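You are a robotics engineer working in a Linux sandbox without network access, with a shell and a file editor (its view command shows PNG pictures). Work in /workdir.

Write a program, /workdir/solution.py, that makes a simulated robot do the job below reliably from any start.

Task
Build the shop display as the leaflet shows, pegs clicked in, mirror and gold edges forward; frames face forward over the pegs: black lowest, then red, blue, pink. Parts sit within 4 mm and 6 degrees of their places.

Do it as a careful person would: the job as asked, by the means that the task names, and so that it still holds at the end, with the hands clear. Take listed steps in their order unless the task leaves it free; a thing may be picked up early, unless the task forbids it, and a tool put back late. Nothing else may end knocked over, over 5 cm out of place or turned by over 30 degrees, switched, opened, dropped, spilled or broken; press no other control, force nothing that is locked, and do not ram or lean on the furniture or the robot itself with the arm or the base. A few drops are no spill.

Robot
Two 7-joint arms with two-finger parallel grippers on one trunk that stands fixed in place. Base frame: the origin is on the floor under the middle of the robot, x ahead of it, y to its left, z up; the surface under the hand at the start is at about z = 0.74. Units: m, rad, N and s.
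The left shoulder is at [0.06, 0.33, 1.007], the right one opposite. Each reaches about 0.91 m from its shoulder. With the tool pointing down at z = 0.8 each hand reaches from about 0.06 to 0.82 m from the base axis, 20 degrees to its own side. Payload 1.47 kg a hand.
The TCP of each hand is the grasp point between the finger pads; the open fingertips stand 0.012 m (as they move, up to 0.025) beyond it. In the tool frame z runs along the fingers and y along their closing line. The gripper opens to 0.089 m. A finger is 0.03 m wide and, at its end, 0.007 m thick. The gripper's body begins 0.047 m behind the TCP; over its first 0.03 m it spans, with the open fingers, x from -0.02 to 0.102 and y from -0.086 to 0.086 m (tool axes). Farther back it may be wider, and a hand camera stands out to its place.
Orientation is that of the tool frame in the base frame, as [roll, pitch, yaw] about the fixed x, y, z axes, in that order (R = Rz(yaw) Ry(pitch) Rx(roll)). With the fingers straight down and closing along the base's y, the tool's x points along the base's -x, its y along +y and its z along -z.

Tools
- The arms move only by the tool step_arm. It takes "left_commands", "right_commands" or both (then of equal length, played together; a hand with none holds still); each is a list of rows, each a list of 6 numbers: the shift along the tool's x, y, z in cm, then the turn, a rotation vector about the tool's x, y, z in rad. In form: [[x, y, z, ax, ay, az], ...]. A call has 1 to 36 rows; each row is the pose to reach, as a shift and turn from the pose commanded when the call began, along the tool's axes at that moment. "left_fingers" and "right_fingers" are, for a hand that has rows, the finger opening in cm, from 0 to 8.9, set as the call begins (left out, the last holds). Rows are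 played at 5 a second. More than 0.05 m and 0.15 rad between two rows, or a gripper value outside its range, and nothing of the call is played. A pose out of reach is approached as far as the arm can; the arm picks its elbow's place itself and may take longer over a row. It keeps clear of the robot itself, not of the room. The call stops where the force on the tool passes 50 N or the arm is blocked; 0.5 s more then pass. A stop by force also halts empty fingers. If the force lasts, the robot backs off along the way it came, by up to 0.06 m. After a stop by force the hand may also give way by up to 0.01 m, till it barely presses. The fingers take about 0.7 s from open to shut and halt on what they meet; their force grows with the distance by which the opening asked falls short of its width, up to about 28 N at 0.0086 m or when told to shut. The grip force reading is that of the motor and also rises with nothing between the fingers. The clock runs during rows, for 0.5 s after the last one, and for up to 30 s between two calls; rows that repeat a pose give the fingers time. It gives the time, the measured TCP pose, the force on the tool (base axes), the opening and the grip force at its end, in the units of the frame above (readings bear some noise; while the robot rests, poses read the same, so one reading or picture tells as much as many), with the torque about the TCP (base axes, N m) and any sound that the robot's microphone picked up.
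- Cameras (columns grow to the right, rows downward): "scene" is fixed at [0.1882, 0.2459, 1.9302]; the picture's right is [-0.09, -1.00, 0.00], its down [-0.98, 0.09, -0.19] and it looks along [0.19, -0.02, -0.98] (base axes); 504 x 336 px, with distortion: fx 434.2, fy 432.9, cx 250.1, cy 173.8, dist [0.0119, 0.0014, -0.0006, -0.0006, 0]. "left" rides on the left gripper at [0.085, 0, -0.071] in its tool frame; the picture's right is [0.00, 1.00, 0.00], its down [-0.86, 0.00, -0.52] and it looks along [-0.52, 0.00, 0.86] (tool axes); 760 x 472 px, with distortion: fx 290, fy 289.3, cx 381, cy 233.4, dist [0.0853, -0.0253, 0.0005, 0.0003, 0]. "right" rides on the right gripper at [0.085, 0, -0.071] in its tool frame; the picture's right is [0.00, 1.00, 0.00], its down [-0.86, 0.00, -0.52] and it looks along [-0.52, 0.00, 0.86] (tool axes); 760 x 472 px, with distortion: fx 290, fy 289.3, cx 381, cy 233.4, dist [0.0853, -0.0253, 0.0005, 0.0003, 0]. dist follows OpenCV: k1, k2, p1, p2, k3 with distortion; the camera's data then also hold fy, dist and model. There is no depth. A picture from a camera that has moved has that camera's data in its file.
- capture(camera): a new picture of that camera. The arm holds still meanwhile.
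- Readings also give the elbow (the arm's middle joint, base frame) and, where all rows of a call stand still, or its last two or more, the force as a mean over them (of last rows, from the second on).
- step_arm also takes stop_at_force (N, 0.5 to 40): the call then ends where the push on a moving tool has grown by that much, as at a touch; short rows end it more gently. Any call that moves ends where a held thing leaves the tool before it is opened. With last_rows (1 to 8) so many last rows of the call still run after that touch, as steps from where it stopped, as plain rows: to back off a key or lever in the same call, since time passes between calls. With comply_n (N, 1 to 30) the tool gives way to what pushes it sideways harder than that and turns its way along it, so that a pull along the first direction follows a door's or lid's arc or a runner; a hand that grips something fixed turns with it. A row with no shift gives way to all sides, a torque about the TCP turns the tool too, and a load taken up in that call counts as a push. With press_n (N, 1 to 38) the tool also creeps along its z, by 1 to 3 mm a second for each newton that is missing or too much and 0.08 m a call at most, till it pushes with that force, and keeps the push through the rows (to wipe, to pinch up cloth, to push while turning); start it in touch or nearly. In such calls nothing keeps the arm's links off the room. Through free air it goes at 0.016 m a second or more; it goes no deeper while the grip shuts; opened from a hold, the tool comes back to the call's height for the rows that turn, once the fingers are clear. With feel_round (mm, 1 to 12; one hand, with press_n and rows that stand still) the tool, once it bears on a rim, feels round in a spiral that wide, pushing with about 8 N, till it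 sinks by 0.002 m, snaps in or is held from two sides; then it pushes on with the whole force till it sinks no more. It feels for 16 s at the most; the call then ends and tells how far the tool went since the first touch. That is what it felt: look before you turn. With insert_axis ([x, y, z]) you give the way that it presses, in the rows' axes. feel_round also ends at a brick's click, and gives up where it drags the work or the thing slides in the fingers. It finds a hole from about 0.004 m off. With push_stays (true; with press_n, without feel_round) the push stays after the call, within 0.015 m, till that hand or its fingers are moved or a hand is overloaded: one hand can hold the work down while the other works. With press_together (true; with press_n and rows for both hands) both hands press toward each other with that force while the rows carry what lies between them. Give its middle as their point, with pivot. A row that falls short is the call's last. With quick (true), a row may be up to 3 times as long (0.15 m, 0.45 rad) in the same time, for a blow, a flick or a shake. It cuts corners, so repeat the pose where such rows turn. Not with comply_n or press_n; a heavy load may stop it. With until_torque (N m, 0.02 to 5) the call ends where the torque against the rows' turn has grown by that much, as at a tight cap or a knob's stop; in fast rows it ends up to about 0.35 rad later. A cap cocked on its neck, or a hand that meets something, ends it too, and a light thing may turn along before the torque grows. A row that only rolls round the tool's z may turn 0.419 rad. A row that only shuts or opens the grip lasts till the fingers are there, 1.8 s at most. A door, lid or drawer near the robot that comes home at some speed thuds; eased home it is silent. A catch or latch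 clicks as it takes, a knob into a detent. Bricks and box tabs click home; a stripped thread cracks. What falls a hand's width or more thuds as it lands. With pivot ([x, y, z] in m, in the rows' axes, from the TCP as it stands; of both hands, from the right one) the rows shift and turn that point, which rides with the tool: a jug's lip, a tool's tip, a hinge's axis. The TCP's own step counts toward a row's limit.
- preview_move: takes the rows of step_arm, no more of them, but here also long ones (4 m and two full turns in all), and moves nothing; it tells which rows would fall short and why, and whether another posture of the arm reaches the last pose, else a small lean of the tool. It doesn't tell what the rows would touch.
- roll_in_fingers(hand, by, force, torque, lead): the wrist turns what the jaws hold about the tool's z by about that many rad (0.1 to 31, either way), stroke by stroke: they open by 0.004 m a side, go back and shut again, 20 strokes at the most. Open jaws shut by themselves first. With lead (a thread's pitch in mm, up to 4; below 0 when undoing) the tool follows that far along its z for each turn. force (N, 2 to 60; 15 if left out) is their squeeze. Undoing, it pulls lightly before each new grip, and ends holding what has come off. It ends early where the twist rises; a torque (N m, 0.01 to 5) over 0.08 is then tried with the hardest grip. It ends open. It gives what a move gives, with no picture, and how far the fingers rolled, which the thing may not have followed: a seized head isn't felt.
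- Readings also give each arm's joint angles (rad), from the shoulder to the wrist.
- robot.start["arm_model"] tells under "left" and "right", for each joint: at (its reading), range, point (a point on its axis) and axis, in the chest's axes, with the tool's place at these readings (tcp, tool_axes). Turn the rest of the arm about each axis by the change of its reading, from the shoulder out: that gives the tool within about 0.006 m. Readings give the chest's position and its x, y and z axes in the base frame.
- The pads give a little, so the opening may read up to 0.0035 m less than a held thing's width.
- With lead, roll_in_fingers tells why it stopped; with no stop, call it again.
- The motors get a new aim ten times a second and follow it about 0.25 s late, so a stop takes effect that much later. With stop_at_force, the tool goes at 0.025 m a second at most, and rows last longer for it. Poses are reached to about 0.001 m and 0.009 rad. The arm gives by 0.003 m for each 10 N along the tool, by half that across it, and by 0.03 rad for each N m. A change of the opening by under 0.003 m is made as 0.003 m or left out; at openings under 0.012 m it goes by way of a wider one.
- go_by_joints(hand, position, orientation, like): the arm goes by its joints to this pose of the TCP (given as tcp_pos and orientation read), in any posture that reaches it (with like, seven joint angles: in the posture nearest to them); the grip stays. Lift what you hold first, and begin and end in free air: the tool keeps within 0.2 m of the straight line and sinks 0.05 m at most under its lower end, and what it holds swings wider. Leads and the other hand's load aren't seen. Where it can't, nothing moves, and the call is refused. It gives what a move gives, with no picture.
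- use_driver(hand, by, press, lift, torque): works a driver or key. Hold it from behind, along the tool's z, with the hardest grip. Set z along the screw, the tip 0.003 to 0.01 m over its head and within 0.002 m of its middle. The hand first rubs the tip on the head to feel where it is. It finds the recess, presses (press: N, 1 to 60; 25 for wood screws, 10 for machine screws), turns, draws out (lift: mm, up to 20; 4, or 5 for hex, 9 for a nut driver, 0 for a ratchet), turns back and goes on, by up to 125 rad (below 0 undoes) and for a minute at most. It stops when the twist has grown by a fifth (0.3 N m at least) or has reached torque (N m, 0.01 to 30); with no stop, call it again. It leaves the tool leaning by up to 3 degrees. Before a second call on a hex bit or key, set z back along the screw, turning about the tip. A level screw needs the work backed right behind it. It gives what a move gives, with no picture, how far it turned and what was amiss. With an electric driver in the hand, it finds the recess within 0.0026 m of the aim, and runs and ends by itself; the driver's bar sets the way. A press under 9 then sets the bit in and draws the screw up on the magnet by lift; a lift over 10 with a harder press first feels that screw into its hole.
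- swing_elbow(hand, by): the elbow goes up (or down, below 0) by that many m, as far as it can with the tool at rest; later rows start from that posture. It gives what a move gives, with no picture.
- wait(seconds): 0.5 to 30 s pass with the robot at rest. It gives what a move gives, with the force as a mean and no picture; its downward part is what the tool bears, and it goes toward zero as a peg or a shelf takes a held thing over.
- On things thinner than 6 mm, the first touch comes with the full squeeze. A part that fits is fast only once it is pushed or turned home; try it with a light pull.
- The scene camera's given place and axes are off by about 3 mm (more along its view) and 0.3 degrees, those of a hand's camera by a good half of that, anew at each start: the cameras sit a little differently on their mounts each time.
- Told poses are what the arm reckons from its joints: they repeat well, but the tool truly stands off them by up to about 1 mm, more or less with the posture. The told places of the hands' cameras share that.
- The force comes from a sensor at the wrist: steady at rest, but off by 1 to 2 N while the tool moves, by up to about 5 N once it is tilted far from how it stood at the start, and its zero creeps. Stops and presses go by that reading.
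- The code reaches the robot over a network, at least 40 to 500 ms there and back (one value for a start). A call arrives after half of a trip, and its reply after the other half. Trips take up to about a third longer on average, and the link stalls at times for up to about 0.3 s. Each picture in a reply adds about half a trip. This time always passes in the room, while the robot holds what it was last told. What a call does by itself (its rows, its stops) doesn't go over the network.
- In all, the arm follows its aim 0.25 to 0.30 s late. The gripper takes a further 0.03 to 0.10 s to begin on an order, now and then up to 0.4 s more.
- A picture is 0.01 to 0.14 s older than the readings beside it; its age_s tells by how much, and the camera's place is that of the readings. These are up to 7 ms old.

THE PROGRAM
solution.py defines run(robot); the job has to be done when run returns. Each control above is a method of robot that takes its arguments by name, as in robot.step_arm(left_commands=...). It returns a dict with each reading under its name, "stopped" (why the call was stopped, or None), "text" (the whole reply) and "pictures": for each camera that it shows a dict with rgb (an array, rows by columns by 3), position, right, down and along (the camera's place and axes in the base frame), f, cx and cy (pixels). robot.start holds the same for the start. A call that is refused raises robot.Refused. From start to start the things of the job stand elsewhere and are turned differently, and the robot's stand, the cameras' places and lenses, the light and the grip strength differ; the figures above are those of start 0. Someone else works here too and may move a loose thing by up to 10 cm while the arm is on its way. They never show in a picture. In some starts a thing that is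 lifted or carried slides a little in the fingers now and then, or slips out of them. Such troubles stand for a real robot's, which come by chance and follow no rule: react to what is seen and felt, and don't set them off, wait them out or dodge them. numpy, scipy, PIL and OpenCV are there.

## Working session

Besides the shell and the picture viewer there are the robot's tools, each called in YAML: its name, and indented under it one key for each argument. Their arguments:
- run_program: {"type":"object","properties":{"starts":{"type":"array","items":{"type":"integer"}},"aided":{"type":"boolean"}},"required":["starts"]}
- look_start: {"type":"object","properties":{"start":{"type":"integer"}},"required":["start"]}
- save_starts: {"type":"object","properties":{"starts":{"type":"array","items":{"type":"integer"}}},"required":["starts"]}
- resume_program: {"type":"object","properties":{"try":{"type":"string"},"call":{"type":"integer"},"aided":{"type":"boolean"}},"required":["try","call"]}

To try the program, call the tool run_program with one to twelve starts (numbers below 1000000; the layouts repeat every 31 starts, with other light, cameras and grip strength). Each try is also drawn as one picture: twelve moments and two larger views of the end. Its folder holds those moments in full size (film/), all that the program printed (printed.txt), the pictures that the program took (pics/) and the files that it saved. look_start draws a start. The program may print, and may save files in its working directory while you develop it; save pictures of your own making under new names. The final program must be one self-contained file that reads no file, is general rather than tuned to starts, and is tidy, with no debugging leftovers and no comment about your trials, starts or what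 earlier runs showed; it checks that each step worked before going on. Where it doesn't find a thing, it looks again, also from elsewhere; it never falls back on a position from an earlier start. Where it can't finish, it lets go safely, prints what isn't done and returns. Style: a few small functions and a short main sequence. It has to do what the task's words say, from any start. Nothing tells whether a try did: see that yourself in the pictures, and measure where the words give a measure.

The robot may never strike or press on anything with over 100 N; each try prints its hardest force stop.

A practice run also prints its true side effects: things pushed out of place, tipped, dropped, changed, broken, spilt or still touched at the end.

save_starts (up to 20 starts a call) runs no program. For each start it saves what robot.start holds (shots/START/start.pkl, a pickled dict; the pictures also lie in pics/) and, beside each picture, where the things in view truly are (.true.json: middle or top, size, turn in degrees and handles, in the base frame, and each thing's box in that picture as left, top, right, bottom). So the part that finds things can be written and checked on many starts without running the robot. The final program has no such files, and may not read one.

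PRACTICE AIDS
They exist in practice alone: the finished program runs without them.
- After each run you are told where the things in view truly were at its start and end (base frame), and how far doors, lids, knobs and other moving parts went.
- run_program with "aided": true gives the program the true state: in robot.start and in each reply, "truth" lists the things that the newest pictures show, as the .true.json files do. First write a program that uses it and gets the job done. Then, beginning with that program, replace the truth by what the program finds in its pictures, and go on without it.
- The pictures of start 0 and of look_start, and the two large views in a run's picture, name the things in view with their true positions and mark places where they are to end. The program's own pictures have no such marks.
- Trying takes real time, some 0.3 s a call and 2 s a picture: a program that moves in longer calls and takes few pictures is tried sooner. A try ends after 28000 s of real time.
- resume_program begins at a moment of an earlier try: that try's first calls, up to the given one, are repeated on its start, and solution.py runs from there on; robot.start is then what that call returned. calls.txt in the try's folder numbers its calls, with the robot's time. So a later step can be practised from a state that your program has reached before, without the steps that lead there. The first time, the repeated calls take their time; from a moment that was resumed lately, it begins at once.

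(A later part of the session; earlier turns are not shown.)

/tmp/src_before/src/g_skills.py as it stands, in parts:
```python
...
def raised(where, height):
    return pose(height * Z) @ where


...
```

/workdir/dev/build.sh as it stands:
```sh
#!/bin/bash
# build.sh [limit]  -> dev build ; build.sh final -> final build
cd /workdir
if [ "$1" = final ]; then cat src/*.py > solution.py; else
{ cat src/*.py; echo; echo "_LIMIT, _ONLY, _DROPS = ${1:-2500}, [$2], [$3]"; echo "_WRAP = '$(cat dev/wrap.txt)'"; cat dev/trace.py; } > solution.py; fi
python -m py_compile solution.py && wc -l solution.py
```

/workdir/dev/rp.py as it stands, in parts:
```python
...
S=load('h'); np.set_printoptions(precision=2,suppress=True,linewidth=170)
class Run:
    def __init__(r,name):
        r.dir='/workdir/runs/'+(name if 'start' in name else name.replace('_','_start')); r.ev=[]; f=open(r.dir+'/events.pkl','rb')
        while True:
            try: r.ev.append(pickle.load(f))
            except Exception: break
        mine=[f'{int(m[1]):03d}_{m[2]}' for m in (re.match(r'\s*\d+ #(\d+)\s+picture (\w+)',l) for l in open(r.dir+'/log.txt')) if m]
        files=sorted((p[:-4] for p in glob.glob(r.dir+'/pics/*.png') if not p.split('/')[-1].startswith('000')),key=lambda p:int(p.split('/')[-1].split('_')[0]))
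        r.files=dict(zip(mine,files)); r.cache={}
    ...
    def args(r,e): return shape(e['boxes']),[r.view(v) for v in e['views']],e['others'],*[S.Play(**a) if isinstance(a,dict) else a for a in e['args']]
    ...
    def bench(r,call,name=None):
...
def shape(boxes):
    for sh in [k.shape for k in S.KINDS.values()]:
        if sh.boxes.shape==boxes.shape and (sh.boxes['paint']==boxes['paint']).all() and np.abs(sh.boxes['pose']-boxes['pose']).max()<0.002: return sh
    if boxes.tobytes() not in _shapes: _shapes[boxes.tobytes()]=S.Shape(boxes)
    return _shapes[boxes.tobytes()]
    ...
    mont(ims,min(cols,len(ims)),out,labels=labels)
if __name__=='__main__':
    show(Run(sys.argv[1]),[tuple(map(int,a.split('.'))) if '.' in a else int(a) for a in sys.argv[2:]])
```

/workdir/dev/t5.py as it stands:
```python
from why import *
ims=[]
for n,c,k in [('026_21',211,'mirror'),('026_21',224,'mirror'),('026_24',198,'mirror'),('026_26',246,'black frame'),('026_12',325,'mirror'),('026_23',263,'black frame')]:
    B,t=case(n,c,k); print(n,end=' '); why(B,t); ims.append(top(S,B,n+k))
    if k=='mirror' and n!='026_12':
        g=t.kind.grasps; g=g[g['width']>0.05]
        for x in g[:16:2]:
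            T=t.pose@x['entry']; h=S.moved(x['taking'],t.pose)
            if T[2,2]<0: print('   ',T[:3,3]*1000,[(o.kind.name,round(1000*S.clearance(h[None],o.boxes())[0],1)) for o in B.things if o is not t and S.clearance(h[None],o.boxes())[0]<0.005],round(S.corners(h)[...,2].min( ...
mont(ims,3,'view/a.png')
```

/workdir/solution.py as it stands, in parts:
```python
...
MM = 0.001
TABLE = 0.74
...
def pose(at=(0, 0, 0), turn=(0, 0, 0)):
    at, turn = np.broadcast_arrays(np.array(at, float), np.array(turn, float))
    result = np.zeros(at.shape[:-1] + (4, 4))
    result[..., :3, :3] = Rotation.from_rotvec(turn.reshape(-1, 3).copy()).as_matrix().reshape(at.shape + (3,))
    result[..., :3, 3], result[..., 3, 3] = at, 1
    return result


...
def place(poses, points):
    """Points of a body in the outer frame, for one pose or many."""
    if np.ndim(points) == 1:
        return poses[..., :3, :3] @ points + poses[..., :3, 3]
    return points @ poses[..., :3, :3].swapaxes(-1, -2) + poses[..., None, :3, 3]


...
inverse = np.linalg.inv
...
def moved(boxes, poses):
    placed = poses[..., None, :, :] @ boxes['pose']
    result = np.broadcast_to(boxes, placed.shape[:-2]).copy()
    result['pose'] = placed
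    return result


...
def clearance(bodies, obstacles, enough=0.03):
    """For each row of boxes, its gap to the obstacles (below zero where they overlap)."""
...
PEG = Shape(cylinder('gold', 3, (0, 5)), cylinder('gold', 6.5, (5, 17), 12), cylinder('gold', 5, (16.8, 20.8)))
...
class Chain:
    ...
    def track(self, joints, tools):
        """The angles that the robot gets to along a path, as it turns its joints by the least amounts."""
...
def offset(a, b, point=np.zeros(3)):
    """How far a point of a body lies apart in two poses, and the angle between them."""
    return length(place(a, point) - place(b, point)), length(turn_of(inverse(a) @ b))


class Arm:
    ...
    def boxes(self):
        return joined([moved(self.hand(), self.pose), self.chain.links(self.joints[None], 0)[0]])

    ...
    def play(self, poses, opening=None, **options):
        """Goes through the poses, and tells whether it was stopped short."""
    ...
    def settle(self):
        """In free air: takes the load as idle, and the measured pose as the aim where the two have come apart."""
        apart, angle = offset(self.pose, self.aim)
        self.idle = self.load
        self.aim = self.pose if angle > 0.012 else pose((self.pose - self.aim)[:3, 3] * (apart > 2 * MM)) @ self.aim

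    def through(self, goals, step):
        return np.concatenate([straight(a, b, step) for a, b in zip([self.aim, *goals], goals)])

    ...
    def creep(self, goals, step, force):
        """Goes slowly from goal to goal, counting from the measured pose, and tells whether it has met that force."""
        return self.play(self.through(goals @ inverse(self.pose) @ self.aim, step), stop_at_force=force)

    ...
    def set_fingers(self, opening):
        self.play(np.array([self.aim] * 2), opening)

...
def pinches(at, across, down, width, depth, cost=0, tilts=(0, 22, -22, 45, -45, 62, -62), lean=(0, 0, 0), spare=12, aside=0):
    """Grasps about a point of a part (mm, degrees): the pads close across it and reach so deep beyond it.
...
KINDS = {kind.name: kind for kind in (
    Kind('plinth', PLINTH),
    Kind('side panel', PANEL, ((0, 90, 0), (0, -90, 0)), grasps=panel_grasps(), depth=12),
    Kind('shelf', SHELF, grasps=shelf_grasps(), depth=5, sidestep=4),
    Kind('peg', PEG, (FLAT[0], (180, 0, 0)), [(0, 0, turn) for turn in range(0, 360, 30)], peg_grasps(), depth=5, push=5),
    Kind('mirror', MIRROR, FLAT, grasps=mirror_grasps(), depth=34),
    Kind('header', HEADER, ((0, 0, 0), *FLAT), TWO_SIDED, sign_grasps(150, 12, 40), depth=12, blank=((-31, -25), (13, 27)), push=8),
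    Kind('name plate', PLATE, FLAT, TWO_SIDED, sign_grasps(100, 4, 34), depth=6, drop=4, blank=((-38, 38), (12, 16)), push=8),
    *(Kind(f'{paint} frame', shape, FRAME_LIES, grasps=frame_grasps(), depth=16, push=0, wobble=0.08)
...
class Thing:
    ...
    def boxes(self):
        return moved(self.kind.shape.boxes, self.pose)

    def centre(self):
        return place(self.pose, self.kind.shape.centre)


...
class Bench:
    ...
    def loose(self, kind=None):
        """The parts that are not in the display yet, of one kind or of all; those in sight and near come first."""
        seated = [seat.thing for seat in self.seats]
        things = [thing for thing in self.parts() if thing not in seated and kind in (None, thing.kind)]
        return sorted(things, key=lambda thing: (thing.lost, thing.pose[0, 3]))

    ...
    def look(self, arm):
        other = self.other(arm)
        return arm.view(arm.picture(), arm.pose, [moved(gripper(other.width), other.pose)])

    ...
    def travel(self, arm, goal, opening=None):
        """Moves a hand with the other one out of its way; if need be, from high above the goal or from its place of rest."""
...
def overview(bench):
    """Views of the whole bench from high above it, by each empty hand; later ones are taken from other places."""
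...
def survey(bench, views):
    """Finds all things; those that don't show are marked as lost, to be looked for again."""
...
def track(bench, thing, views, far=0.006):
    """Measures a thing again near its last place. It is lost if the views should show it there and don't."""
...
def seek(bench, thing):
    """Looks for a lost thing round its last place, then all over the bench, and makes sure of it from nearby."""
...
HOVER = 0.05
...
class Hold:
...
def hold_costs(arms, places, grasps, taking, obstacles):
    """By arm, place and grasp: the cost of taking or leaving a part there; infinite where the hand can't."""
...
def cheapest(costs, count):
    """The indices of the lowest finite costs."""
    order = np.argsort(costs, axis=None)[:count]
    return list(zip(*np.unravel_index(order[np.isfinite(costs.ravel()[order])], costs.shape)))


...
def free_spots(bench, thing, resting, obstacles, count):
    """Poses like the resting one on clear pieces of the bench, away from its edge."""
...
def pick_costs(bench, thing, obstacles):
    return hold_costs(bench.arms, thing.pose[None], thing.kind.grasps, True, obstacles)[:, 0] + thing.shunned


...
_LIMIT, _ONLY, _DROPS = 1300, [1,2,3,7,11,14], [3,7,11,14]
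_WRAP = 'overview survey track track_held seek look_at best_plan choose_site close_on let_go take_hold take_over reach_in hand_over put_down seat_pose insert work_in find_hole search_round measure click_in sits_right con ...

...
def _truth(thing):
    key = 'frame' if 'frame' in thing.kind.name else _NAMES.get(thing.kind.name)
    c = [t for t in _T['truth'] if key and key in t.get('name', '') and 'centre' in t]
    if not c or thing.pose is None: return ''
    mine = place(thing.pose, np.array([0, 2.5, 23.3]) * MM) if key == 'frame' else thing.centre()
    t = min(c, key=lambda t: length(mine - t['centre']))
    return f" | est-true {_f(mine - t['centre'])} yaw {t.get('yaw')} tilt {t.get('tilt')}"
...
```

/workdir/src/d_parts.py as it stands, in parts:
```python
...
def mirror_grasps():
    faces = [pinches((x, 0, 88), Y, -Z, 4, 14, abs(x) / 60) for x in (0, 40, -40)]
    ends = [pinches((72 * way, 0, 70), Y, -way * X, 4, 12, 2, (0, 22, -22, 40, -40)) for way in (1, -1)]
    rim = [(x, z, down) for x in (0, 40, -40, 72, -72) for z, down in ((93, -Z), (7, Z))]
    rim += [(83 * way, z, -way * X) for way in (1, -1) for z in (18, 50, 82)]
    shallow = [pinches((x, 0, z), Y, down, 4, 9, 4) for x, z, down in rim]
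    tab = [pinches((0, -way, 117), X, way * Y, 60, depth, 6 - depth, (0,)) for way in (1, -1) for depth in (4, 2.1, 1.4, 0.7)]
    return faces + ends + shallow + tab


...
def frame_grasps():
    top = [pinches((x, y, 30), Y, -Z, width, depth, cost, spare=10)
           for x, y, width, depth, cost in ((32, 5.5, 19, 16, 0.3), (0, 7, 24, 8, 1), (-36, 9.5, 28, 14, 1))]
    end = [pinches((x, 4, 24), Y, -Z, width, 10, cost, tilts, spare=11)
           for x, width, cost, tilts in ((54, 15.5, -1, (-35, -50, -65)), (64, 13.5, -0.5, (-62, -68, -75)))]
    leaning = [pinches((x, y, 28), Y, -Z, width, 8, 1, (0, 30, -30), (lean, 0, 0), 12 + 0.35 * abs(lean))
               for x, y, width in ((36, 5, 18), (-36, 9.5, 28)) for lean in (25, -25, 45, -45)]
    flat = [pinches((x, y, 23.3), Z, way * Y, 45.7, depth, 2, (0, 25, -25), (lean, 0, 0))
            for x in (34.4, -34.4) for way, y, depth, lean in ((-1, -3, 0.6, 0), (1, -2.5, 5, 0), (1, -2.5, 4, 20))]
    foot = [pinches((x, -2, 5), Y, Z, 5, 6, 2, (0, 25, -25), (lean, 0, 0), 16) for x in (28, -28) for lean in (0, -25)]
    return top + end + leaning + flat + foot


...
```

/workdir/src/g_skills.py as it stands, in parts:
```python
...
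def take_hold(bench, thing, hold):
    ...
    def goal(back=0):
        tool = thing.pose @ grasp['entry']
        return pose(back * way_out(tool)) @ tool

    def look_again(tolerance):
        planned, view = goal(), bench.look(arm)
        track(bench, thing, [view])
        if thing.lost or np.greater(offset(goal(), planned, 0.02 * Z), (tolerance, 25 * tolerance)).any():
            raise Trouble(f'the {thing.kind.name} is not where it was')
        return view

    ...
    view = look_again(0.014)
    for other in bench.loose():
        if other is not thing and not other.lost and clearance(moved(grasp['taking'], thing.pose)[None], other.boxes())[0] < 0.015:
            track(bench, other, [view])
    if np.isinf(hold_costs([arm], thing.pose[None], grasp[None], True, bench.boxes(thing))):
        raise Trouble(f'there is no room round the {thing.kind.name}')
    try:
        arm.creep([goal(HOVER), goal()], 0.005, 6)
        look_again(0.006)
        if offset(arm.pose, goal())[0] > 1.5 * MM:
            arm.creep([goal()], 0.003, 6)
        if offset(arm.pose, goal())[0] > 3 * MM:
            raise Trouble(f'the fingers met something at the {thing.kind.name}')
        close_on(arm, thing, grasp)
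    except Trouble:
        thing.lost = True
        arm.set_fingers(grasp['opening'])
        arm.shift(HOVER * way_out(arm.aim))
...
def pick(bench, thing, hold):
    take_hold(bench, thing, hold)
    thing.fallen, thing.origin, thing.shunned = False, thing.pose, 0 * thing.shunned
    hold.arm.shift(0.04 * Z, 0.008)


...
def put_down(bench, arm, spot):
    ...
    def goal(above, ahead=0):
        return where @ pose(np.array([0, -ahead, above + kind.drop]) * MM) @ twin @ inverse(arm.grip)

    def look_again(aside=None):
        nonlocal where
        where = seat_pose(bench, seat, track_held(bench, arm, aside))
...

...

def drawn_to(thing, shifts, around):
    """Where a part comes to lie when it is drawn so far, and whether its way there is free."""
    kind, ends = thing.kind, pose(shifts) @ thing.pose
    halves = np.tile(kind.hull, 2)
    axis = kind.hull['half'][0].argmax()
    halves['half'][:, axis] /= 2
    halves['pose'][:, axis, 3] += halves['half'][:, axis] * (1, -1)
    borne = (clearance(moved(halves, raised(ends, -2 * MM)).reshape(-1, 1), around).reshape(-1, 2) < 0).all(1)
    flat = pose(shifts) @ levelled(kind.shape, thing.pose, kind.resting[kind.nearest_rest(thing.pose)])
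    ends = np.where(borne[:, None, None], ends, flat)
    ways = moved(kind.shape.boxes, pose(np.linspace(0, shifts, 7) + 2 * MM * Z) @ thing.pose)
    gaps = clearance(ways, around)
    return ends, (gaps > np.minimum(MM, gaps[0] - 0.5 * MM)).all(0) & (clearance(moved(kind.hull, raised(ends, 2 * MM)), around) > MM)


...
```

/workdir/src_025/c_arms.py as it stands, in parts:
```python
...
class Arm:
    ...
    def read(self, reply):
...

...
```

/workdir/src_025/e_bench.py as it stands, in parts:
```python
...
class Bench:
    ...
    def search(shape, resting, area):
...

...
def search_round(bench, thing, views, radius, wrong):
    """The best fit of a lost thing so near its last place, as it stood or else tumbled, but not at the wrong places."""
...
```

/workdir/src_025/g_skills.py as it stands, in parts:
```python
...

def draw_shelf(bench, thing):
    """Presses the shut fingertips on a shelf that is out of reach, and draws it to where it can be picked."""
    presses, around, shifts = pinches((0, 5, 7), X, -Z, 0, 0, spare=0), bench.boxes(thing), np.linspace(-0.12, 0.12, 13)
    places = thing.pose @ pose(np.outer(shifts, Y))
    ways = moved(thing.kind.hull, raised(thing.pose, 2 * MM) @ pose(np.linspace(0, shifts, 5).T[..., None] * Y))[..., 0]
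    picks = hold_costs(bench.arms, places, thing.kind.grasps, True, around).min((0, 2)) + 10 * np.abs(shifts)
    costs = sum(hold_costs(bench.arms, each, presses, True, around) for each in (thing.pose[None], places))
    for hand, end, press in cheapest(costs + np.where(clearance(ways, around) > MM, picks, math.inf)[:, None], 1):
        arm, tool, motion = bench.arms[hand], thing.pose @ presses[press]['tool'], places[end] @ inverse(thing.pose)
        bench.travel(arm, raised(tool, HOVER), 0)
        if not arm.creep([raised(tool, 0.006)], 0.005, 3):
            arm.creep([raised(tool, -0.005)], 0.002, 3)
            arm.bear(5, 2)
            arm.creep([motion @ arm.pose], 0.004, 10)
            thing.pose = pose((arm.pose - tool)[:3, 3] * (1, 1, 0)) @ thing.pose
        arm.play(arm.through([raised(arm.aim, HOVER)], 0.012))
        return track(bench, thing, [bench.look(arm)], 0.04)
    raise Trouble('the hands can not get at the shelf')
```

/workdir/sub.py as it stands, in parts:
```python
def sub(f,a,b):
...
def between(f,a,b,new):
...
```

View /workdir/view/a.png

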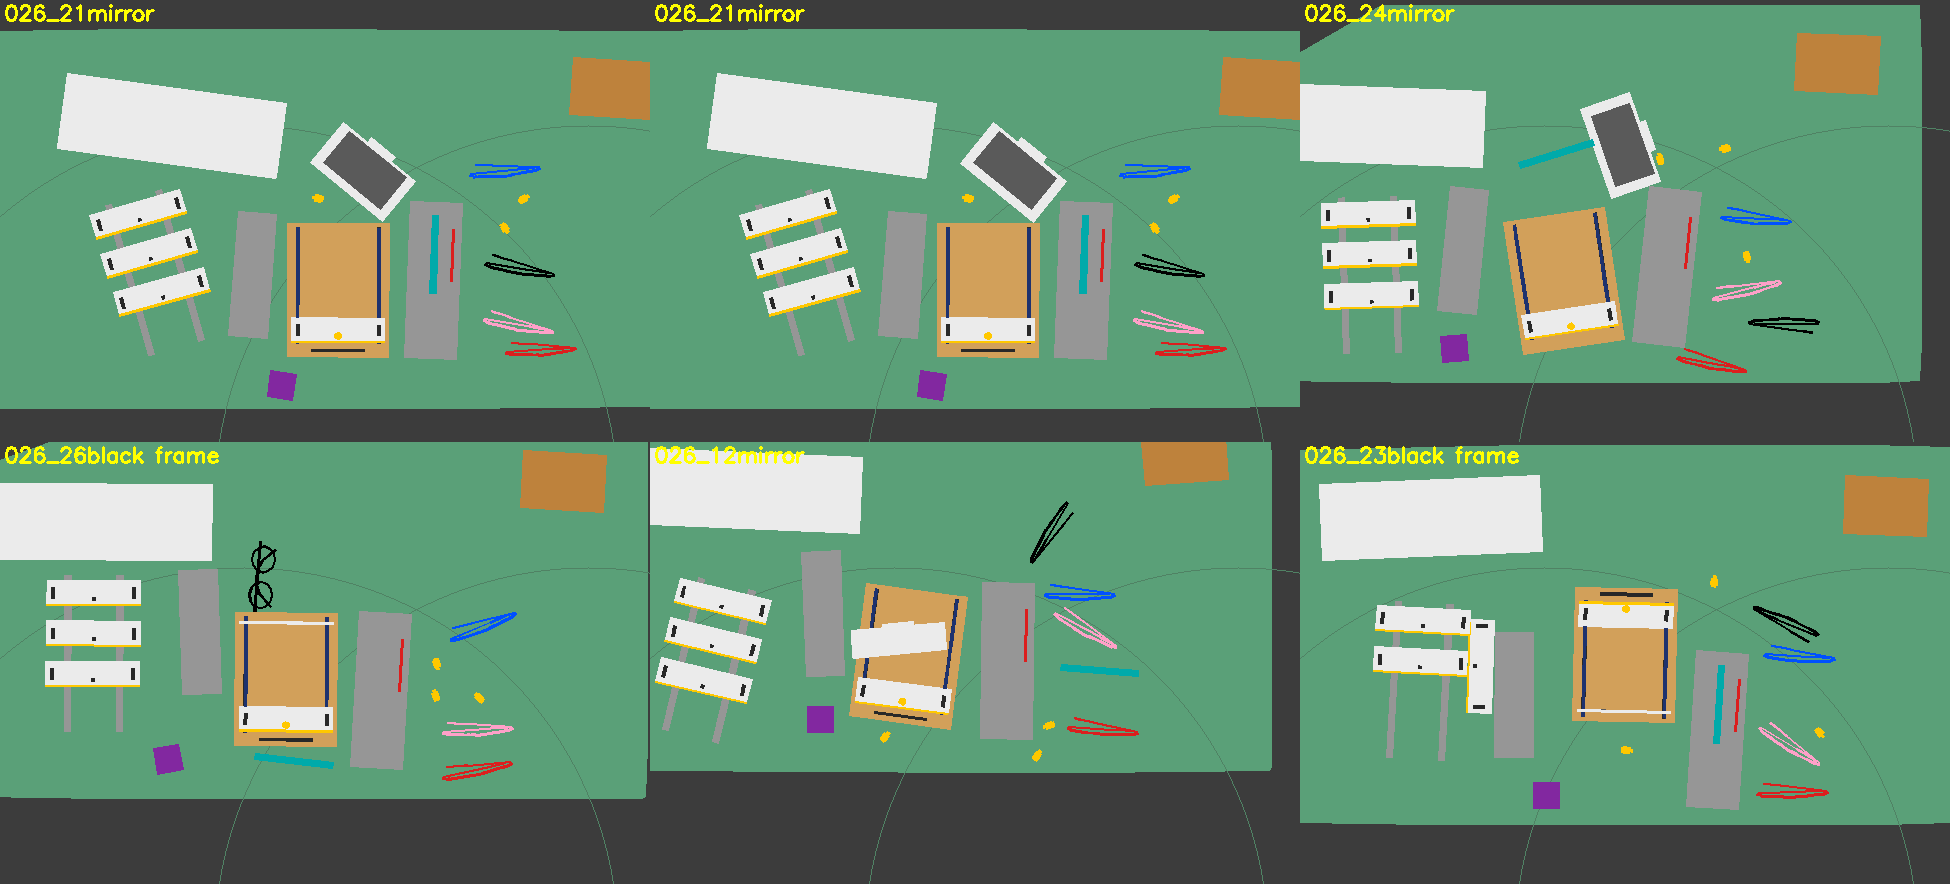

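```bash
cd /workdir && export OMP_NUM_THREADS=1 && python - <<'EOF'
from sub import *
sub('g_skills.py','''        look_again(0.006)
        if offset(arm.pose, goal())[0] > 1.5 * MM:''','''        if thing.kind.shape is not PEG:
            look_again(0.006)
        if offset(arm.pose, goal())[0] > 1.5 * MM:''')
EOF
cat > dev/exp27.py <<'EOF'
def _lay(bench, thing):
    picks = pick_costs(bench, thing, bench.boxes(thing)); (hand, g), = cheapest(picks, 1); arm = bench.arms[hand]
    pick(bench, thing, Hold(arm, thing.kind.grasps[g]))
    lean = pose(turn=(math.radians(-35), 0, 0)); lean = pose((TABLE + 0.004 - place(lean, thing.kind.shape.corners)[:, 2].min()) * Z) @ lean
    spots = free_spots(bench, thing, thing.kind.resting[1], bench.boxes(thing), 300) @ inverse(thing.kind.resting[1]) @ lean
    c = hold_costs([arm], spots, thing.kind.grasps[[g]], False, bench.boxes(thing))[0, :, 0] + 8 * spots[:, 0, 3] - 40 * clearance(moved(thing.kind.hull, spots @ inverse(lean) @ thing.kind.resting[1]), bench.boxes(thing), 0.1)
    spot = spots[c.argmin()]
    bench.travel(arm, raised(spot, 0.03) @ inverse(arm.grip)); arm.creep([spot @ inverse(arm.grip)], 0.005, 3)
    arm.held = None; arm.set_fingers(0.03); arm.shift(-0.09 * arm.aim[:3, 2]); thing.pose = spot @ inverse(lean) @ thing.kind.resting[1]; thing.lost = True
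    seek(bench, thing)
def _drags(bench, thing):
    presses = np.concatenate([pinches((0, 0, 2), across, -Z, 0, 0, spare=0, tilts=(0,)) for across in (X, Y)])
    for k, force in enumerate((5, 14, 28)):
        top = thing.centre() + 0.002 * Z; (hand, _, p), = cheapest(hold_costs(bench.arms, pose(top)[None], presses, True, bench.boxes(thing)), 1)
        arm, tool, shift = bench.arms[hand], pose(top) @ presses[p]['tool'], 0.02 * Y * (-1) ** k
        bench.travel(arm, raised(tool, HOVER), 0)
        arm.creep([raised(tool, 0.008)], 0.005, 3); arm.creep([raised(tool, -0.008)], 0.002, 3)
        arm.play(np.array([arm.aim] * 4), press_n=force)
        arm.play(arm.through([arm.aim, pose(shift) @ arm.aim], 0.004), press_n=force); arm.aim = arm.pose
        arm.play(arm.through([raised(arm.aim, 0.07)], 0.012)); arm.settle()
        before = thing.centre(); track(bench, thing, [bench.look(arm)], 0.02); print(thing.kind.name, force, np.round((thing.centre() - before) * 1000))
def build(bench):
    survey(bench, overview(bench))
    mirror, plate = bench.loose(KINDS['mirror'])[0], bench.loose(KINDS['name plate'])[0]
    _lay(bench, mirror); _drags(bench, mirror)
    picks = pick_costs(bench, mirror, bench.boxes(mirror))
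    for hand, g in cheapest(picks, 1):
        arm = bench.arms[hand]; pick(bench, mirror, Hold(arm, mirror.kind.grasps[g]))
        def tell(): bench.look(arm); print('held', np.round(mirror.centre() * 1000), _truth(mirror))
        tell(); arm.shift(0.12 * Z, 0.03); tell(); arm.shift(0.1 * Y, 0.04); arm.shift(-0.1 * Y, 0.04); arm.robot.wait(seconds=5); tell()
        put_down(bench, arm, mirror.origin)
    _lay(bench, plate); _drags(bench, plate)
EOF
dev/build.sh 700 && cat dev/exp27.py >> solution.py && python -m py_compile solution.py
```

```text
2189 solution.py
```

run_program:
  starts: [17,28]
  aided: true

```text
start 17: the program ran to its end; ended at 276 s after 121 calls; force stops 2, the hardest at 52 N; side effects: none; picture: runs/027_start17/film.png
truly, at the start (base frame, m): display plinth middle [0.463, 0.15, 0.75], turned -90.0 degrees; stepped side panel middle [0.508, 0.347, 0.819], turned -1.0 degrees; stepped side panel middle [0.507, 0.299, 0.819], turned -1.0 degrees; display shelf middle [0.408, 0.556, 0.754], turned -108.0 degrees; display frame middle [0.689, -0.204, 0.763], turned 81.0 degrees; display shelf middle [0.482, 0.532, 0.754], turned -108.0 degrees; display frame middle [0.437, -0.248, 0.763], turned -89.0 degrees; display shelf middle [0.557, 0.508, 0.754], turned -108.0 degrees; display frame middle [0.56, -0.235, 0.763], turned -116.0 degrees; display shelf middle [0.631, 0.484, 0.754], turned -108.0 degrees; display frame middle [0.389, -0.192, 0.763], turned -89.0 degrees; mirror panel middle [0.516, 0.012, 0.8], turned 1.0 degrees; header sign middle [0.722, 0.022, 0.76], turned -80.0 degrees; name plate middle [0.518, -0.06, 0.763], turned 1.0 degrees; nose peg middle [0.295, 0.097, 0.746], turned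 -176.0 degrees; nose peg middle [0.351, -0.139, 0.746], turned 61.0 degrees
truly, at the end (base frame, m): display plinth middle [0.463, 0.15, 0.75], turned -90.0 degrees; stepped side panel middle [0.508, 0.347, 0.819], turned -1.0 degrees; stepped side panel middle [0.507, 0.299, 0.819], turned -1.0 degrees; display shelf middle [0.408, 0.556, 0.754], turned -108.0 degrees; display frame middle [0.689, -0.204, 0.763], turned 81.0 degrees; display shelf middle [0.482, 0.532, 0.754], turned -108.0 degrees; display frame middle [0.437, -0.248, 0.763], turned -89.0 degrees; display shelf middle [0.557, 0.508, 0.754], turned -108.0 degrees; display frame middle [0.56, -0.235, 0.763], turned -116.0 degrees; display shelf middle [0.631, 0.484, 0.754], turned -108.0 degrees; display frame middle [0.389, -0.192, 0.763], turned -89.0 degrees; mirror panel middle [0.379, -0.392, 0.742], turned -18.0 degrees; header sign middle [0.722, 0.022, 0.76], turned -80.0 degrees; name plate middle [0.302, 0.683, 0.742], turned 73.0 degrees; nose peg middle [0.295, 0.097, 0.746], turned -176.0 degrees; nose peg middle [0.351, -0.139, 0.746], turned 61.0 degrees
mirror 5 [-0.  1. -0.]
mirror 14 [-0. -0. -0.]
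mirror 28 [ 0. -0. -0.]
held [ 379. -392.  781.]  | est-true (-0.1 0.3 -0.1) yaw -18.0 tilt 90
held [ 379. -392.  901.]  | est-true (-0.1 0.2 -1.0) yaw -18.0 tilt 90
held [ 378. -392.  901.]  | est-true (0.2 -0.4 -0.5) yaw -18.0 tilt 90
name plate 5 [ 0. -1. -0.]
name plate 14 [ 0.  0. -0.]
name plate 28 [ 0. -0. -0.]
not done: side panel, side panel, shelf, shelf, shelf, shelf, peg, peg, peg, peg, mirror, header, name plate, black frame, red frame, blue frame, pink frame
clock 276 calls 121 cpu 27

start 28: the program ran to its end; ended at 240 s after 102 calls; force stops 0; side effects: none; picture: runs/027_start28/film.png
truly, at the start (base frame, m): display plinth middle [0.487, 0.185, 0.75], turned -95.0 degrees; stepped side panel middle [0.573, 0.398, 0.819], turned 5.0 degrees; stepped side panel middle [0.577, 0.351, 0.819], turned 5.0 degrees; display shelf middle [0.371, 0.539, 0.754], turned -69.0 degrees; display frame middle [0.516, -0.221, 0.763], turned 95.0 degrees; display shelf middle [0.444, 0.567, 0.754], turned -69.0 degrees; display frame middle [0.361, -0.168, 0.763], turned -83.0 degrees; display shelf middle [0.517, 0.595, 0.754], turned -69.0 degrees; display frame middle [0.689, -0.158, 0.763], turned -82.0 degrees; display shelf middle [0.59, 0.623, 0.754], turned -69.0 degrees; display frame middle [0.476, -0.186, 0.763], turned -90.0 degrees; mirror panel middle [0.545, 0.046, 0.8], turned 0.0 degrees; header sign middle [0.792, 0.118, 0.76], turned 79.0 degrees; name plate middle [0.545, -0.026, 0.763], turned 0.0 degrees; nose peg middle [0.601, -0.111, 0.746], turned -57.0 degrees; nose peg middle [0.426, -0.209, 0.746], turned 178.0 degrees
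truly, at the end (base frame, m): display plinth middle [0.487, 0.185, 0.75], turned -95.0 degrees; display shelf middle [0.371, 0.539, 0.754], turned -69.0 degrees; display frame middle [0.516, -0.221, 0.763], turned 95.0 degrees; display shelf middle [0.444, 0.567, 0.754], turned -69.0 degrees; display frame middle [0.361, -0.168, 0.763], turned -83.0 degrees; display shelf middle [0.517, 0.595, 0.754], turned -69.0 degrees; display frame middle [0.689, -0.158, 0.763], turned -82.0 degrees; display shelf middle [0.59, 0.623, 0.754], turned -69.0 degrees; display frame middle [0.476, -0.186, 0.763], turned -90.0 degrees; mirror panel middle [0.462, -0.345, 0.742], turned -24.0 degrees; name plate middle [0.393, 0.781, 0.742], turned 12.0 degrees; nose peg middle [0.426, -0.209, 0.746], turned 178.0 degrees; nose peg middle [0.321, 0.087, 0.746], turned 12.0 degrees; shelf rest middle [0.48, 0.581, 0.746], turned -69.0 degrees
mirror 5 [ 1. -0. -0.]
mirror 14 [-0. -1. -0.]
mirror 28 [-0.  0. -0.]
name plate 5 [-0.  0. -0.]
name plate 14 [ 0. -2. -0.]
name plate 28 [-0.  1. -0.]
not done: side panel, side panel, shelf, shelf, shelf, shelf, peg, peg, peg, peg, mirror, header, name plate, black frame, red frame, blue frame, pink frame
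clock 240 calls 102 cpu 27
```

```bash
cd /workdir && export OMP_NUM_THREADS=1 && python - <<'EOF'
from sub import *
old=open('src_025/g_skills.py').read(); i=old.index('def draw_shelf')
between('g_skills.py','def drawn_to(',None,old[i:])
import shutil; shutil.copy('src_025/h_run.py','src/h_run.py')
sub('d_parts.py','''    return faces + ends + shallow + tab
''','''    far = [pinches((0, -2 * way, 108.4), X, way * Y, 60, 3, 7, (25, -25, 40, -40)) for way in (1, -1)]
    return faces + ends + shallow + tab + far
''')
sub('d_parts.py',"45.7, depth, 2, (0, 25, -25), (lean, 0, 0))","45.7, depth, 2, (0, 25, -25, 45, -45), (lean, 0, 0))")
EOF
sed -i 's/draw_part plan_drawing/draw_shelf/' dev/wrap.txt; python dev/t5.py | grep -A1 "^026" | grep -v "^--" | cut -c1-150; for x in "6 230 311" "24 206 288" "12 233 410"; do set -- $x; echo "== $1"; awk -v a=$2 -v b=$3 '{c=substr($2,2)+0} c>=a && c<=b' runs/026_start$1/log.txt | grep -A1 -E "search_round|measure|TROUBLE|overview" | grep -E "= +[0-9]|TROUBLE|overview" | sed -E 's/ +/ /g; s/cpu.*//' | cut -c1-170; done
```

```text
026_21 mirror c [694.55  98.89 742.1 ] axes x [-0.63 -0.77  0.  ] y [-0.  0. -1.] z [ 0.77 -0.63 -0.  ]
  n 274 above table 12 clear 12 reach [np.int64(3), np.int64(0)] final [3 0] min [7.23  inf]
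026_21 mirror c [693.89  97.95 742.05] axes x [-0.63 -0.78  0.  ] y [-0.  0. -1.] z [ 0.78 -0.63 -0.  ]
  n 274 above table 12 clear 12 reach [np.int64(3), np.int64(0)] final [3 0] min [7.23  inf]
026_24 mirror c [742.74 179.24 742.16] axes x [-0.95 -0.33 -0.  ] y [ 0. -0. -1.] z [ 0.33 -0.95  0.  ]
  n 274 above table 12 clear 0 reach [np.int64(0), np.int64(0)] final [0 0] min [inf inf]
026_26 black frame c [760.79 297.01 755.14] axes x [-1.    0.08 -0.  ] y [-0. -0.  1.] z [0.08 1.   0.  ]
  n 174 above table 16 clear 8 reach [np.int64(1), np.int64(0)] final [0 0] min [inf inf]
026_12 mirror c [642.45 322.45 807.34] axes x [-0.09  1.    0.03] y [-0.86 -0.09  0.5 ] z [0.5  0.02 0.87]
  n 274 above table 142 clear 37 reach [np.int64(20), np.int64(0)] final [10  0] min [4.16  inf]
026_23 black frame c [ 670.78 -131.39  762.85] axes x [ 0.39  0.92 -0.  ] y [-0.92  0.39 -0.  ] z [-0.  0.  1.]
  n 174 above table 75 clear 57 reach [np.int64(5), np.int64(33)] final [ 5 31] min [3.22 0.3 ]
== 6
 589 #233 TROUBLE the black frame slipped out of the fingers
 636 #245 overview 
 749 #284 overview 
 830 #311 TROUBLE the black frame is nowhere to be seen
== 24
 504 #209 TROUBLE the black frame slipped out of the fingers
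 552 #221 overview 
 698 #261 overview 
 775 #288 TROUBLE the black frame is nowhere to be seen
== 12
 596 #236 TROUBLE the mirror slipped out of the fingers
 618 #245 TROUBLE the left hand found no way
 640 #253 overview 
 763 #296 overview 
 851 #332 TROUBLE the fingers met something at the mirror
 891 #344 overview 
 991 #383 overview 
 1064 #410 TROUBLE the mirror is nowhere to be seen
```

```bash
cd /workdir && for x in "6 230 325" "24 206 297" "12 233 330"; do set -- $x; echo "== $1"; awk -v a=$2 -v b=$3 '{c=substr($2,2)+0} c>=a && c<=b' runs/026_start$1/log.txt | grep -E "^ +[0-9]+ #[0-9]+ +(= +[01]\.[0-9]+ \(|search_round|measure)" | sed -E 's/ +/ /g; s/cpu.*//; s/(search_round|measure).*/\1/' | cut -c1-150 | paste - - | sed -E 's/\t [0-9]+ #[0-9]+//'; done
```

```text
== 6
 602 #237 search_round = 0.28 (358 125 755) yaw -110.7 tilt 7.1 | est-true (13.0 -12.6 -19.5) yaw -117.0 tilt 62
 619 #241 measure = 0.24 (342 148 757) yaw -109.1 tilt 18.7 | est-true (2.6 9.2 -19.8) yaw -117.0 tilt 62
 619 #241 search_round = 0.31 (330 138 780) yaw -143.7 tilt 57.3 | est-true (-0.2 -8.5 -6.7) yaw -117.0 tilt 62
 636 #245 measure = 0.21 (328 137 790) yaw -140.8 tilt 59.4 | est-true (-1.5 -8.6 2.6) yaw -117.0 tilt 62
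 670 #264 search_round = 0.37 (909 48 763) yaw 106.7 tilt 43.1 | est-true (380.5 194.8 15.5) yaw -81.0 tilt 0
 688 #268 measure = 0.18 (914 49 778) yaw 109.2 tilt 41.7 | est-true (388.4 194.6 31.0) yaw -81.0 tilt 0
 688 #268 search_round = 0.39 (877 16 823) yaw -97.3 tilt 150.3 | est-true (368.5 171.4 38.1) yaw -81.0 tilt 0
 704 #272 measure = 0.12 (873 16 819) yaw -104.0 tilt 140.3 | est-true (367.9 171.3 36.7) yaw -81.0 tilt 0
 718 #276 search_round = 0.37 (397 313 809) yaw -31.4 tilt 119.7 | est-true (27.9 167.6 -0.0) yaw -117.0 tilt 62
 734 #280 measure = 0.10 (391 316 813) yaw -21.3 tilt 121.5 | est-true (22.4 170.0 3.8) yaw -117.0 tilt 62
 734 #280 search_round = 0.34 (327 104 739) yaw 51.3 tilt 16.3 | est-true (-22.9 -39.9 -36.1) yaw -117.0 tilt 62
 749 #284 measure = 0.12 (332 105 749) yaw 50.0 tilt 15.6 | est-true (-19.7 -39.1 -26.3) yaw -117.0 tilt 62
 786 #303 search_round = 0.23 (349 173 780) yaw -92.0 tilt 11.2 | est-true (6.4 31.4 4.6) yaw -117.0 tilt 62
 809 #307 measure = 0.09 (345 173 779) yaw -90.8 tilt 15.6 | est-true (4.2 31.7 3.1) yaw -117.0 tilt 62
 809 #307 search_round = 0.23 (351 125 792) yaw -110.2 tilt 26.7 | est-true (14.3 -12.3 13.8) yaw -117.0 tilt 62
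 830 #311 measure = 0.21 (344 139 788) yaw -109.2 tilt 23.5 | est-true (6.2 -1.6 10.0) yaw -117.0 tilt 62
 847 #316 search_round = 0.37 (372 131 785) yaw 63.9 tilt 86.1 | est-true (1.6 2.5 -13.4) yaw -117.0 tilt 62
 862 #320 measure = 0.29 (371 129 793) yaw 63.6 tilt 91.9 | est-true (1.2 0.3 -7.9) yaw -117.0 tilt 62
 862 #320 search_round = 0.36 (329 149 799) yaw -119.2 tilt 52.2 | est-true (-1.2 2.8 13.0) yaw -117.0 tilt 62
 878 #324 measure = 0.60 (331 149 787) yaw -117.2 tilt 60.4 | est-true (1.2 0.1 -1.5) yaw -117.0 tilt 62
== 24
 517 #213 search_round = 0.38 (342 185 785) yaw 108.7 tilt 153.8 | est-true (-7.3 1.7 7.7) yaw -71.0 tilt 109
 533 #217 measure = 0.26 (341 183 786) yaw 108.2 tilt 156.8 | est-true (-7.2 -0.2 8.8) yaw -71.0 tilt 109
 533 #217 search_round = 0.32 (338 161 766) yaw -69.6 tilt 29.3 | est-true (-1.0 -6.5 30.7) yaw -71.0 tilt 109
 552 #221 measure = 0.19 (330 166 759) yaw 117.0 tilt 38.3 | est-true (-7.7 -1.1 23.2) yaw -71.0 tilt 109
 589 #240 search_round = 0.32 (321 236 760) yaw -95.3 tilt 39.4 | est-true (-11.9 45.2 22.4) yaw -71.0 tilt 109
 615 #244 measure = 0.17 (328 225 760) yaw -99.0 tilt 37.4 | est-true (-1.6 38.5 22.4) yaw -71.0 tilt 109
 615 #244 search_round = 0.35 (347 169 788) yaw -6.1 tilt 80.4 | est-true (0.5 12.8 36.1) yaw -71.0 tilt 109
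 641 #248 measure = 0.16 (341 158 794) yaw -42.5 tilt 66.6 | est-true (-6.1 0.8 47.4) yaw -71.0 tilt 109
 655 #253 search_round = 0.30 (338 171 784) yaw 115.4 tilt 149.0 | est-true (-1.6 -19.1 8.4) yaw -71.0 tilt 109
 679 #257 measure = 0.26 (340 173 788) yaw 109.7 tilt 165.2 | est-true (-5.3 -8.5 9.4) yaw -71.0 tilt 109
 679 #257 search_round = 0.32 (335 192 758) yaw -52.9 tilt 53.1 | est-true (3.9 28.6 15.4) yaw -71.0 tilt 109
 698 #261 measure = 0.24 (333 165 780) yaw -53.2 tilt 51.1 | est-true (0.3 2.1 37.9) yaw -71.0 tilt 109
 734 #280 search_round = 0.44 (990 146 776) yaw -87.2 tilt 144.1 | est-true (404.3 224.0 -7.1) yaw -93.0 tilt 0
 755 #284 measure = 0.20 (999 146 781) yaw -91.1 tilt 150.9 | est-true (410.7 222.0 -3.4) yaw -93.0 tilt 0
 755 #284 search_round = 0.44 (982 191 787) yaw -83.2 tilt 142.8 | est-true (396.0 271.7 4.5) yaw -93.0 tilt 0
 775 #288 measure = 0.18 (996 202 790) yaw -82.5 tilt 149.0 | est-true (406.4 284.3 5.6) yaw -93.0 tilt 0
 789 #292 search_round = 0.63 (363 187 761) yaw -70.6 tilt 108.2 | est-true (-1.2 0.5 1.5) yaw -71.0 tilt 109
 805 #296 measure = 0.55 (363 187 761) yaw -70.9 tilt 108.7 | est-true (-1.0 0.5 0.9) yaw -71.0 tilt 109
== 12
 606 #240 search_round = 0.42 (703 226 810) yaw -111.0 tilt 41.7 | est-true (25.7 0.8 -50.0) yaw -94.0 tilt 14
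 628 #249 measure = 0.05 (700 220 815) yaw -110.1 tilt 42.4 | est-true (27.3 -28.4 -51.5) yaw -88.0 tilt 8
 628 #249 search_round = 0.41 (727 264 763) yaw -100.2 tilt 17.2 | est-true (41.1 -11.9 -91.2) yaw -88.0 tilt 8
 640 #253 measure = 0.06 (727 266 772) yaw 79.0 tilt 17.6 | est-true (42.1 -11.1 -83.9) yaw -88.0 tilt 8
 683 #276 search_round = 0.47 (670 312 740) yaw 92.1 tilt 0.1 | est-true (-1.8 24.9 -112.8) yaw -88.0 tilt 8
 701 #280 measure = 0.06 (668 313 746) yaw 90.9 tilt 1.3 | est-true (-2.8 26.8 -106.5) yaw -88.0 tilt 8
 701 #280 search_round = 0.35 (669 311 774) yaw -88.1 tilt 16.2 | est-true (-2.4 39.8 -81.1) yaw -88.0 tilt 8
 720 #284 measure = 0.04 (668 307 777) yaw 89.7 tilt 16.0 | est-true (-2.0 35.7 -78.1) yaw -88.0 tilt 8
 729 #288 search_round = 0.48 (439 297 757) yaw 110.2 tilt 62.2 | est-true (-192.7 38.8 -125.6) yaw -88.0 tilt 8
 747 #292 measure = 0.12 (442 299 781) yaw 107.5 tilt 61.4 | est-true (-189.2 38.6 -101.4) yaw -88.0 tilt 8
 747 #292 search_round = 0.49 (464 314 789) yaw 74.1 tilt 54.0 | est-true (-167.9 5.4 -87.5) yaw -88.0 tilt 8
 763 #296 measure = 0.13 (460 308 783) yaw 81.4 tilt 53.9 | est-true (-170.0 5.4 -93.0) yaw -88.0 tilt 8
 798 #316 search_round = 0.33 (666 306 766) yaw -88.7 tilt 15.7 | est-true (-2.7 4.3 -89.4) yaw -88.0 tilt 8
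 822 #321 measure = 0.10 (674 298 760) yaw 95.0 tilt 12.7 | est-true (4.0 -1.0 -94.6) yaw -88.0 tilt 8
 822 #321 search_round = 0.36 (664 353 750) yaw -88.9 tilt 20.0 | est-true (-4.9 47.1 -106.5) yaw -88.0 tilt 8
 840 #325 measure = 0.47 (614 321 759) yaw 95.3 tilt 30.0 | est-true (-29.5 35.5 -101.7) yaw -88.0 tilt 8
```

```bash
cd /workdir && export OMP_NUM_THREADS=1 && cat /tmp/sk.py | head -40; cat > dev/sr.py <<'EOF'
# replays the first search of every seek after a drop
from rp import *
def cases(pattern):
    for d in sorted(glob.glob('/workdir/runs/'+pattern)):
        L=open(d+'/log.txt').read().split('\n'); name=d.split('/')[-1].replace('start',''); drop=None
        for l in L:
            m=re.search(r'TROUBLE the (.*) slipped',l)
            if m: drop=[m[1],0]
            m=re.match(r'\s*\d+ #(\d+)\s+search_round (.*)@\((\S+) (\S+) (\S+)\) (\S+)',l)
            if m and drop and m[2]==drop[0] and drop[1]==0: drop[1]=1; yield name,int(m[1]),m[2],np.array(list(map(float,m.groups()[2:5])))/1000
def load_case(name,call,kind,at,runs={}):
    r=runs.setdefault(name,None) or Run(name); runs.clear(); runs[name]=r
    B=r.bench(call,'seek'); t=min((t for t in B.things if t.kind.name==kind),key=lambda t:np.linalg.norm(t.centre()-at))
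    e=r.at(call,'fit')[0]; views=r.args(e)[1]
    nxt=[x for x in r.ev if x['kind']=='refit' and x['call']>call][0]; near=r.args(nxt)[1]
    key='frame' if 'frame' in kind else kind
    truth=[np.array(x['centre']) for x in e['truth']+nxt['truth'] if key in x.get('name','') and 'centre' in x and 'rack' not in x['name'] and 'rest' not in x['name']]
    return B,t,views,near,truth
def err(t,p,truth):
    c=S.place(p,np.array([0,2.5,23.3])/1000 if 'frame' in t.kind.name else t.kind.shape.centre)
    return min([np.linalg.norm(c-x) for x in truth],default=9)*1000
if __name__=='__main__':
    for name,call,kind,at in cases(sys.argv[1]):
        if len(sys.argv)>2 and not any(k in kind for k in sys.argv[2].split(',')): continue
        B,t,views,near,truth=load_case(name,call,kind,at); out=''; t0=time.time()
        for k in range(3):
            f=S.search_round(B,t,views,0.16,[]); out+=f' {f.share:.2f}/{err(t,f.pose,truth):.0f}'
        print(name,call,kind,out,f'{(time.time()-t0)/3:.1f}s',flush=True)
EOF
python dev/sr.py '02[456]_*' frame,mirror > /tmp/sr0.txt; cat /tmp/sr0.txt
```

```text
import sys; sys.path.insert(0,'/workdir/dev')
from rp import *
def where(T,sh): return f"{(S.place(T,sh.centre)*1000).round()} tilt {np.degrees(np.arccos(np.clip(T[2,2],-1,1))):.0f}"
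def truth(e,name):
    key='frame' if 'frame' in name else name
    return [t for t in e['truth'] if key in t.get('name','') and 'centre' in t]
for name in sys.argv[1:]:
    r=Run(name)
    for i,e in enumerate(r.ev):
        if e['kind']=='state' and e['name']=='seek':
            seq=[]
            for f in r.ev[i+1:]:
                if f['kind']=='state': break
                seq.append(f)
            if not seq or seq[0]['kind']!='find' or not isinstance(seq[0]['names'],str) or seq[0]['names'] in('','plinth'): continue
            B=r.bench(e['call'],'seek'); nm=seq[0]['names']
            c=[t for t in B.things if t.kind.name==nm and t.lost]
            if not c: continue
            t=c[0]; print(name,'#',e['call'],nm,'last',where(t.pose,t.kind.shape),'fallen',t.fallen)
            g=None
            for f in seq[:5]:
                views=[r.view(v) for v in f['views']]; t0=time.time()
                if f['kind']=='find':
                    g=S.search_round(B,t,views,0.16 if len(views)==2 else 2,[]); o=g
                elif f['kind']=='refit' and len(views)==2 and g is not None: o=S.measure(B,t,g.pose,views)
                else: continue
                tr=truth(f,nm); cc=S.place(o.pose,t.kind.shape.centre); tr=min(tr,key=lambda x:np.linalg.norm(cc-x['centre'])) if tr else None
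                print('  ',f['call'],f['kind'],len(views),'old',where(f['result']['pose'],t.kind.shape),f"{f['result']['matched']/(f['result']['expected']+4):.2f}",'| new',where(o.pose,t.kind.shape),f'{o.share:.2f}/{o.expected} {time.time()-t0:.1f}s','| true',tr and ((np.array(tr['centre'])*1000).round(),tr['tilt']))
024_14 469 black frame  0.56/1 0.56/1 0.56/1 2.6s
025_1 158 mirror  0.73/1 0.73/1 0.72/1 2.4s
025_17 88 mirror  0.75/3 0.75/3 0.75/3 2.1s
025_22 114 mirror  0.77/2 0.77/1 0.77/1 2.0s
025_25 105 mirror  0.78/1 0.78/1 0.78/1 2.3s
025_6 112 mirror  0.28/67 0.26/147 0.30/67 1.9s
025_9 116 mirror  0.75/3 0.75/3 0.75/3 1.8s
026_12 240 mirror  0.43/71 0.42/111 0.36/85 1.9s
026_19 210 mirror  0.80/2 0.83/1 0.81/2 2.6s
026_19 250 black frame  0.60/2 0.59/2 0.60/2 3.0s
026_21 207 mirror  0.75/4 0.75/4 0.75/4 1.9s
026_21 242 black frame  0.58/1 0.58/1 0.57/1 2.9s
026_23 231 mirror  0.71/1 0.72/1 0.72/1 2.0s
026_23 271 black frame  0.20/319 0.21/332 0.32/337 3.5s
026_24 173 mirror  0.24/124 0.22/163 0.30/142 2.8s
026_24 213 black frame  0.37/13 0.38/8 0.33/12 3.7s
026_26 200 mirror  0.79/1 0.79/1 0.84/1 2.6s
026_26 242 black frame  0.56/1 0.56/1 0.55/1 2.9s
026_27 166 mirror  0.72/50 0.71/50 0.71/59 2.1s
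026_6 198 mirror  0.84/2 0.84/2 0.84/2 3.1s
026_6 237 black frame  0.56/1 0.29/26 0.34/38 3.8s
```

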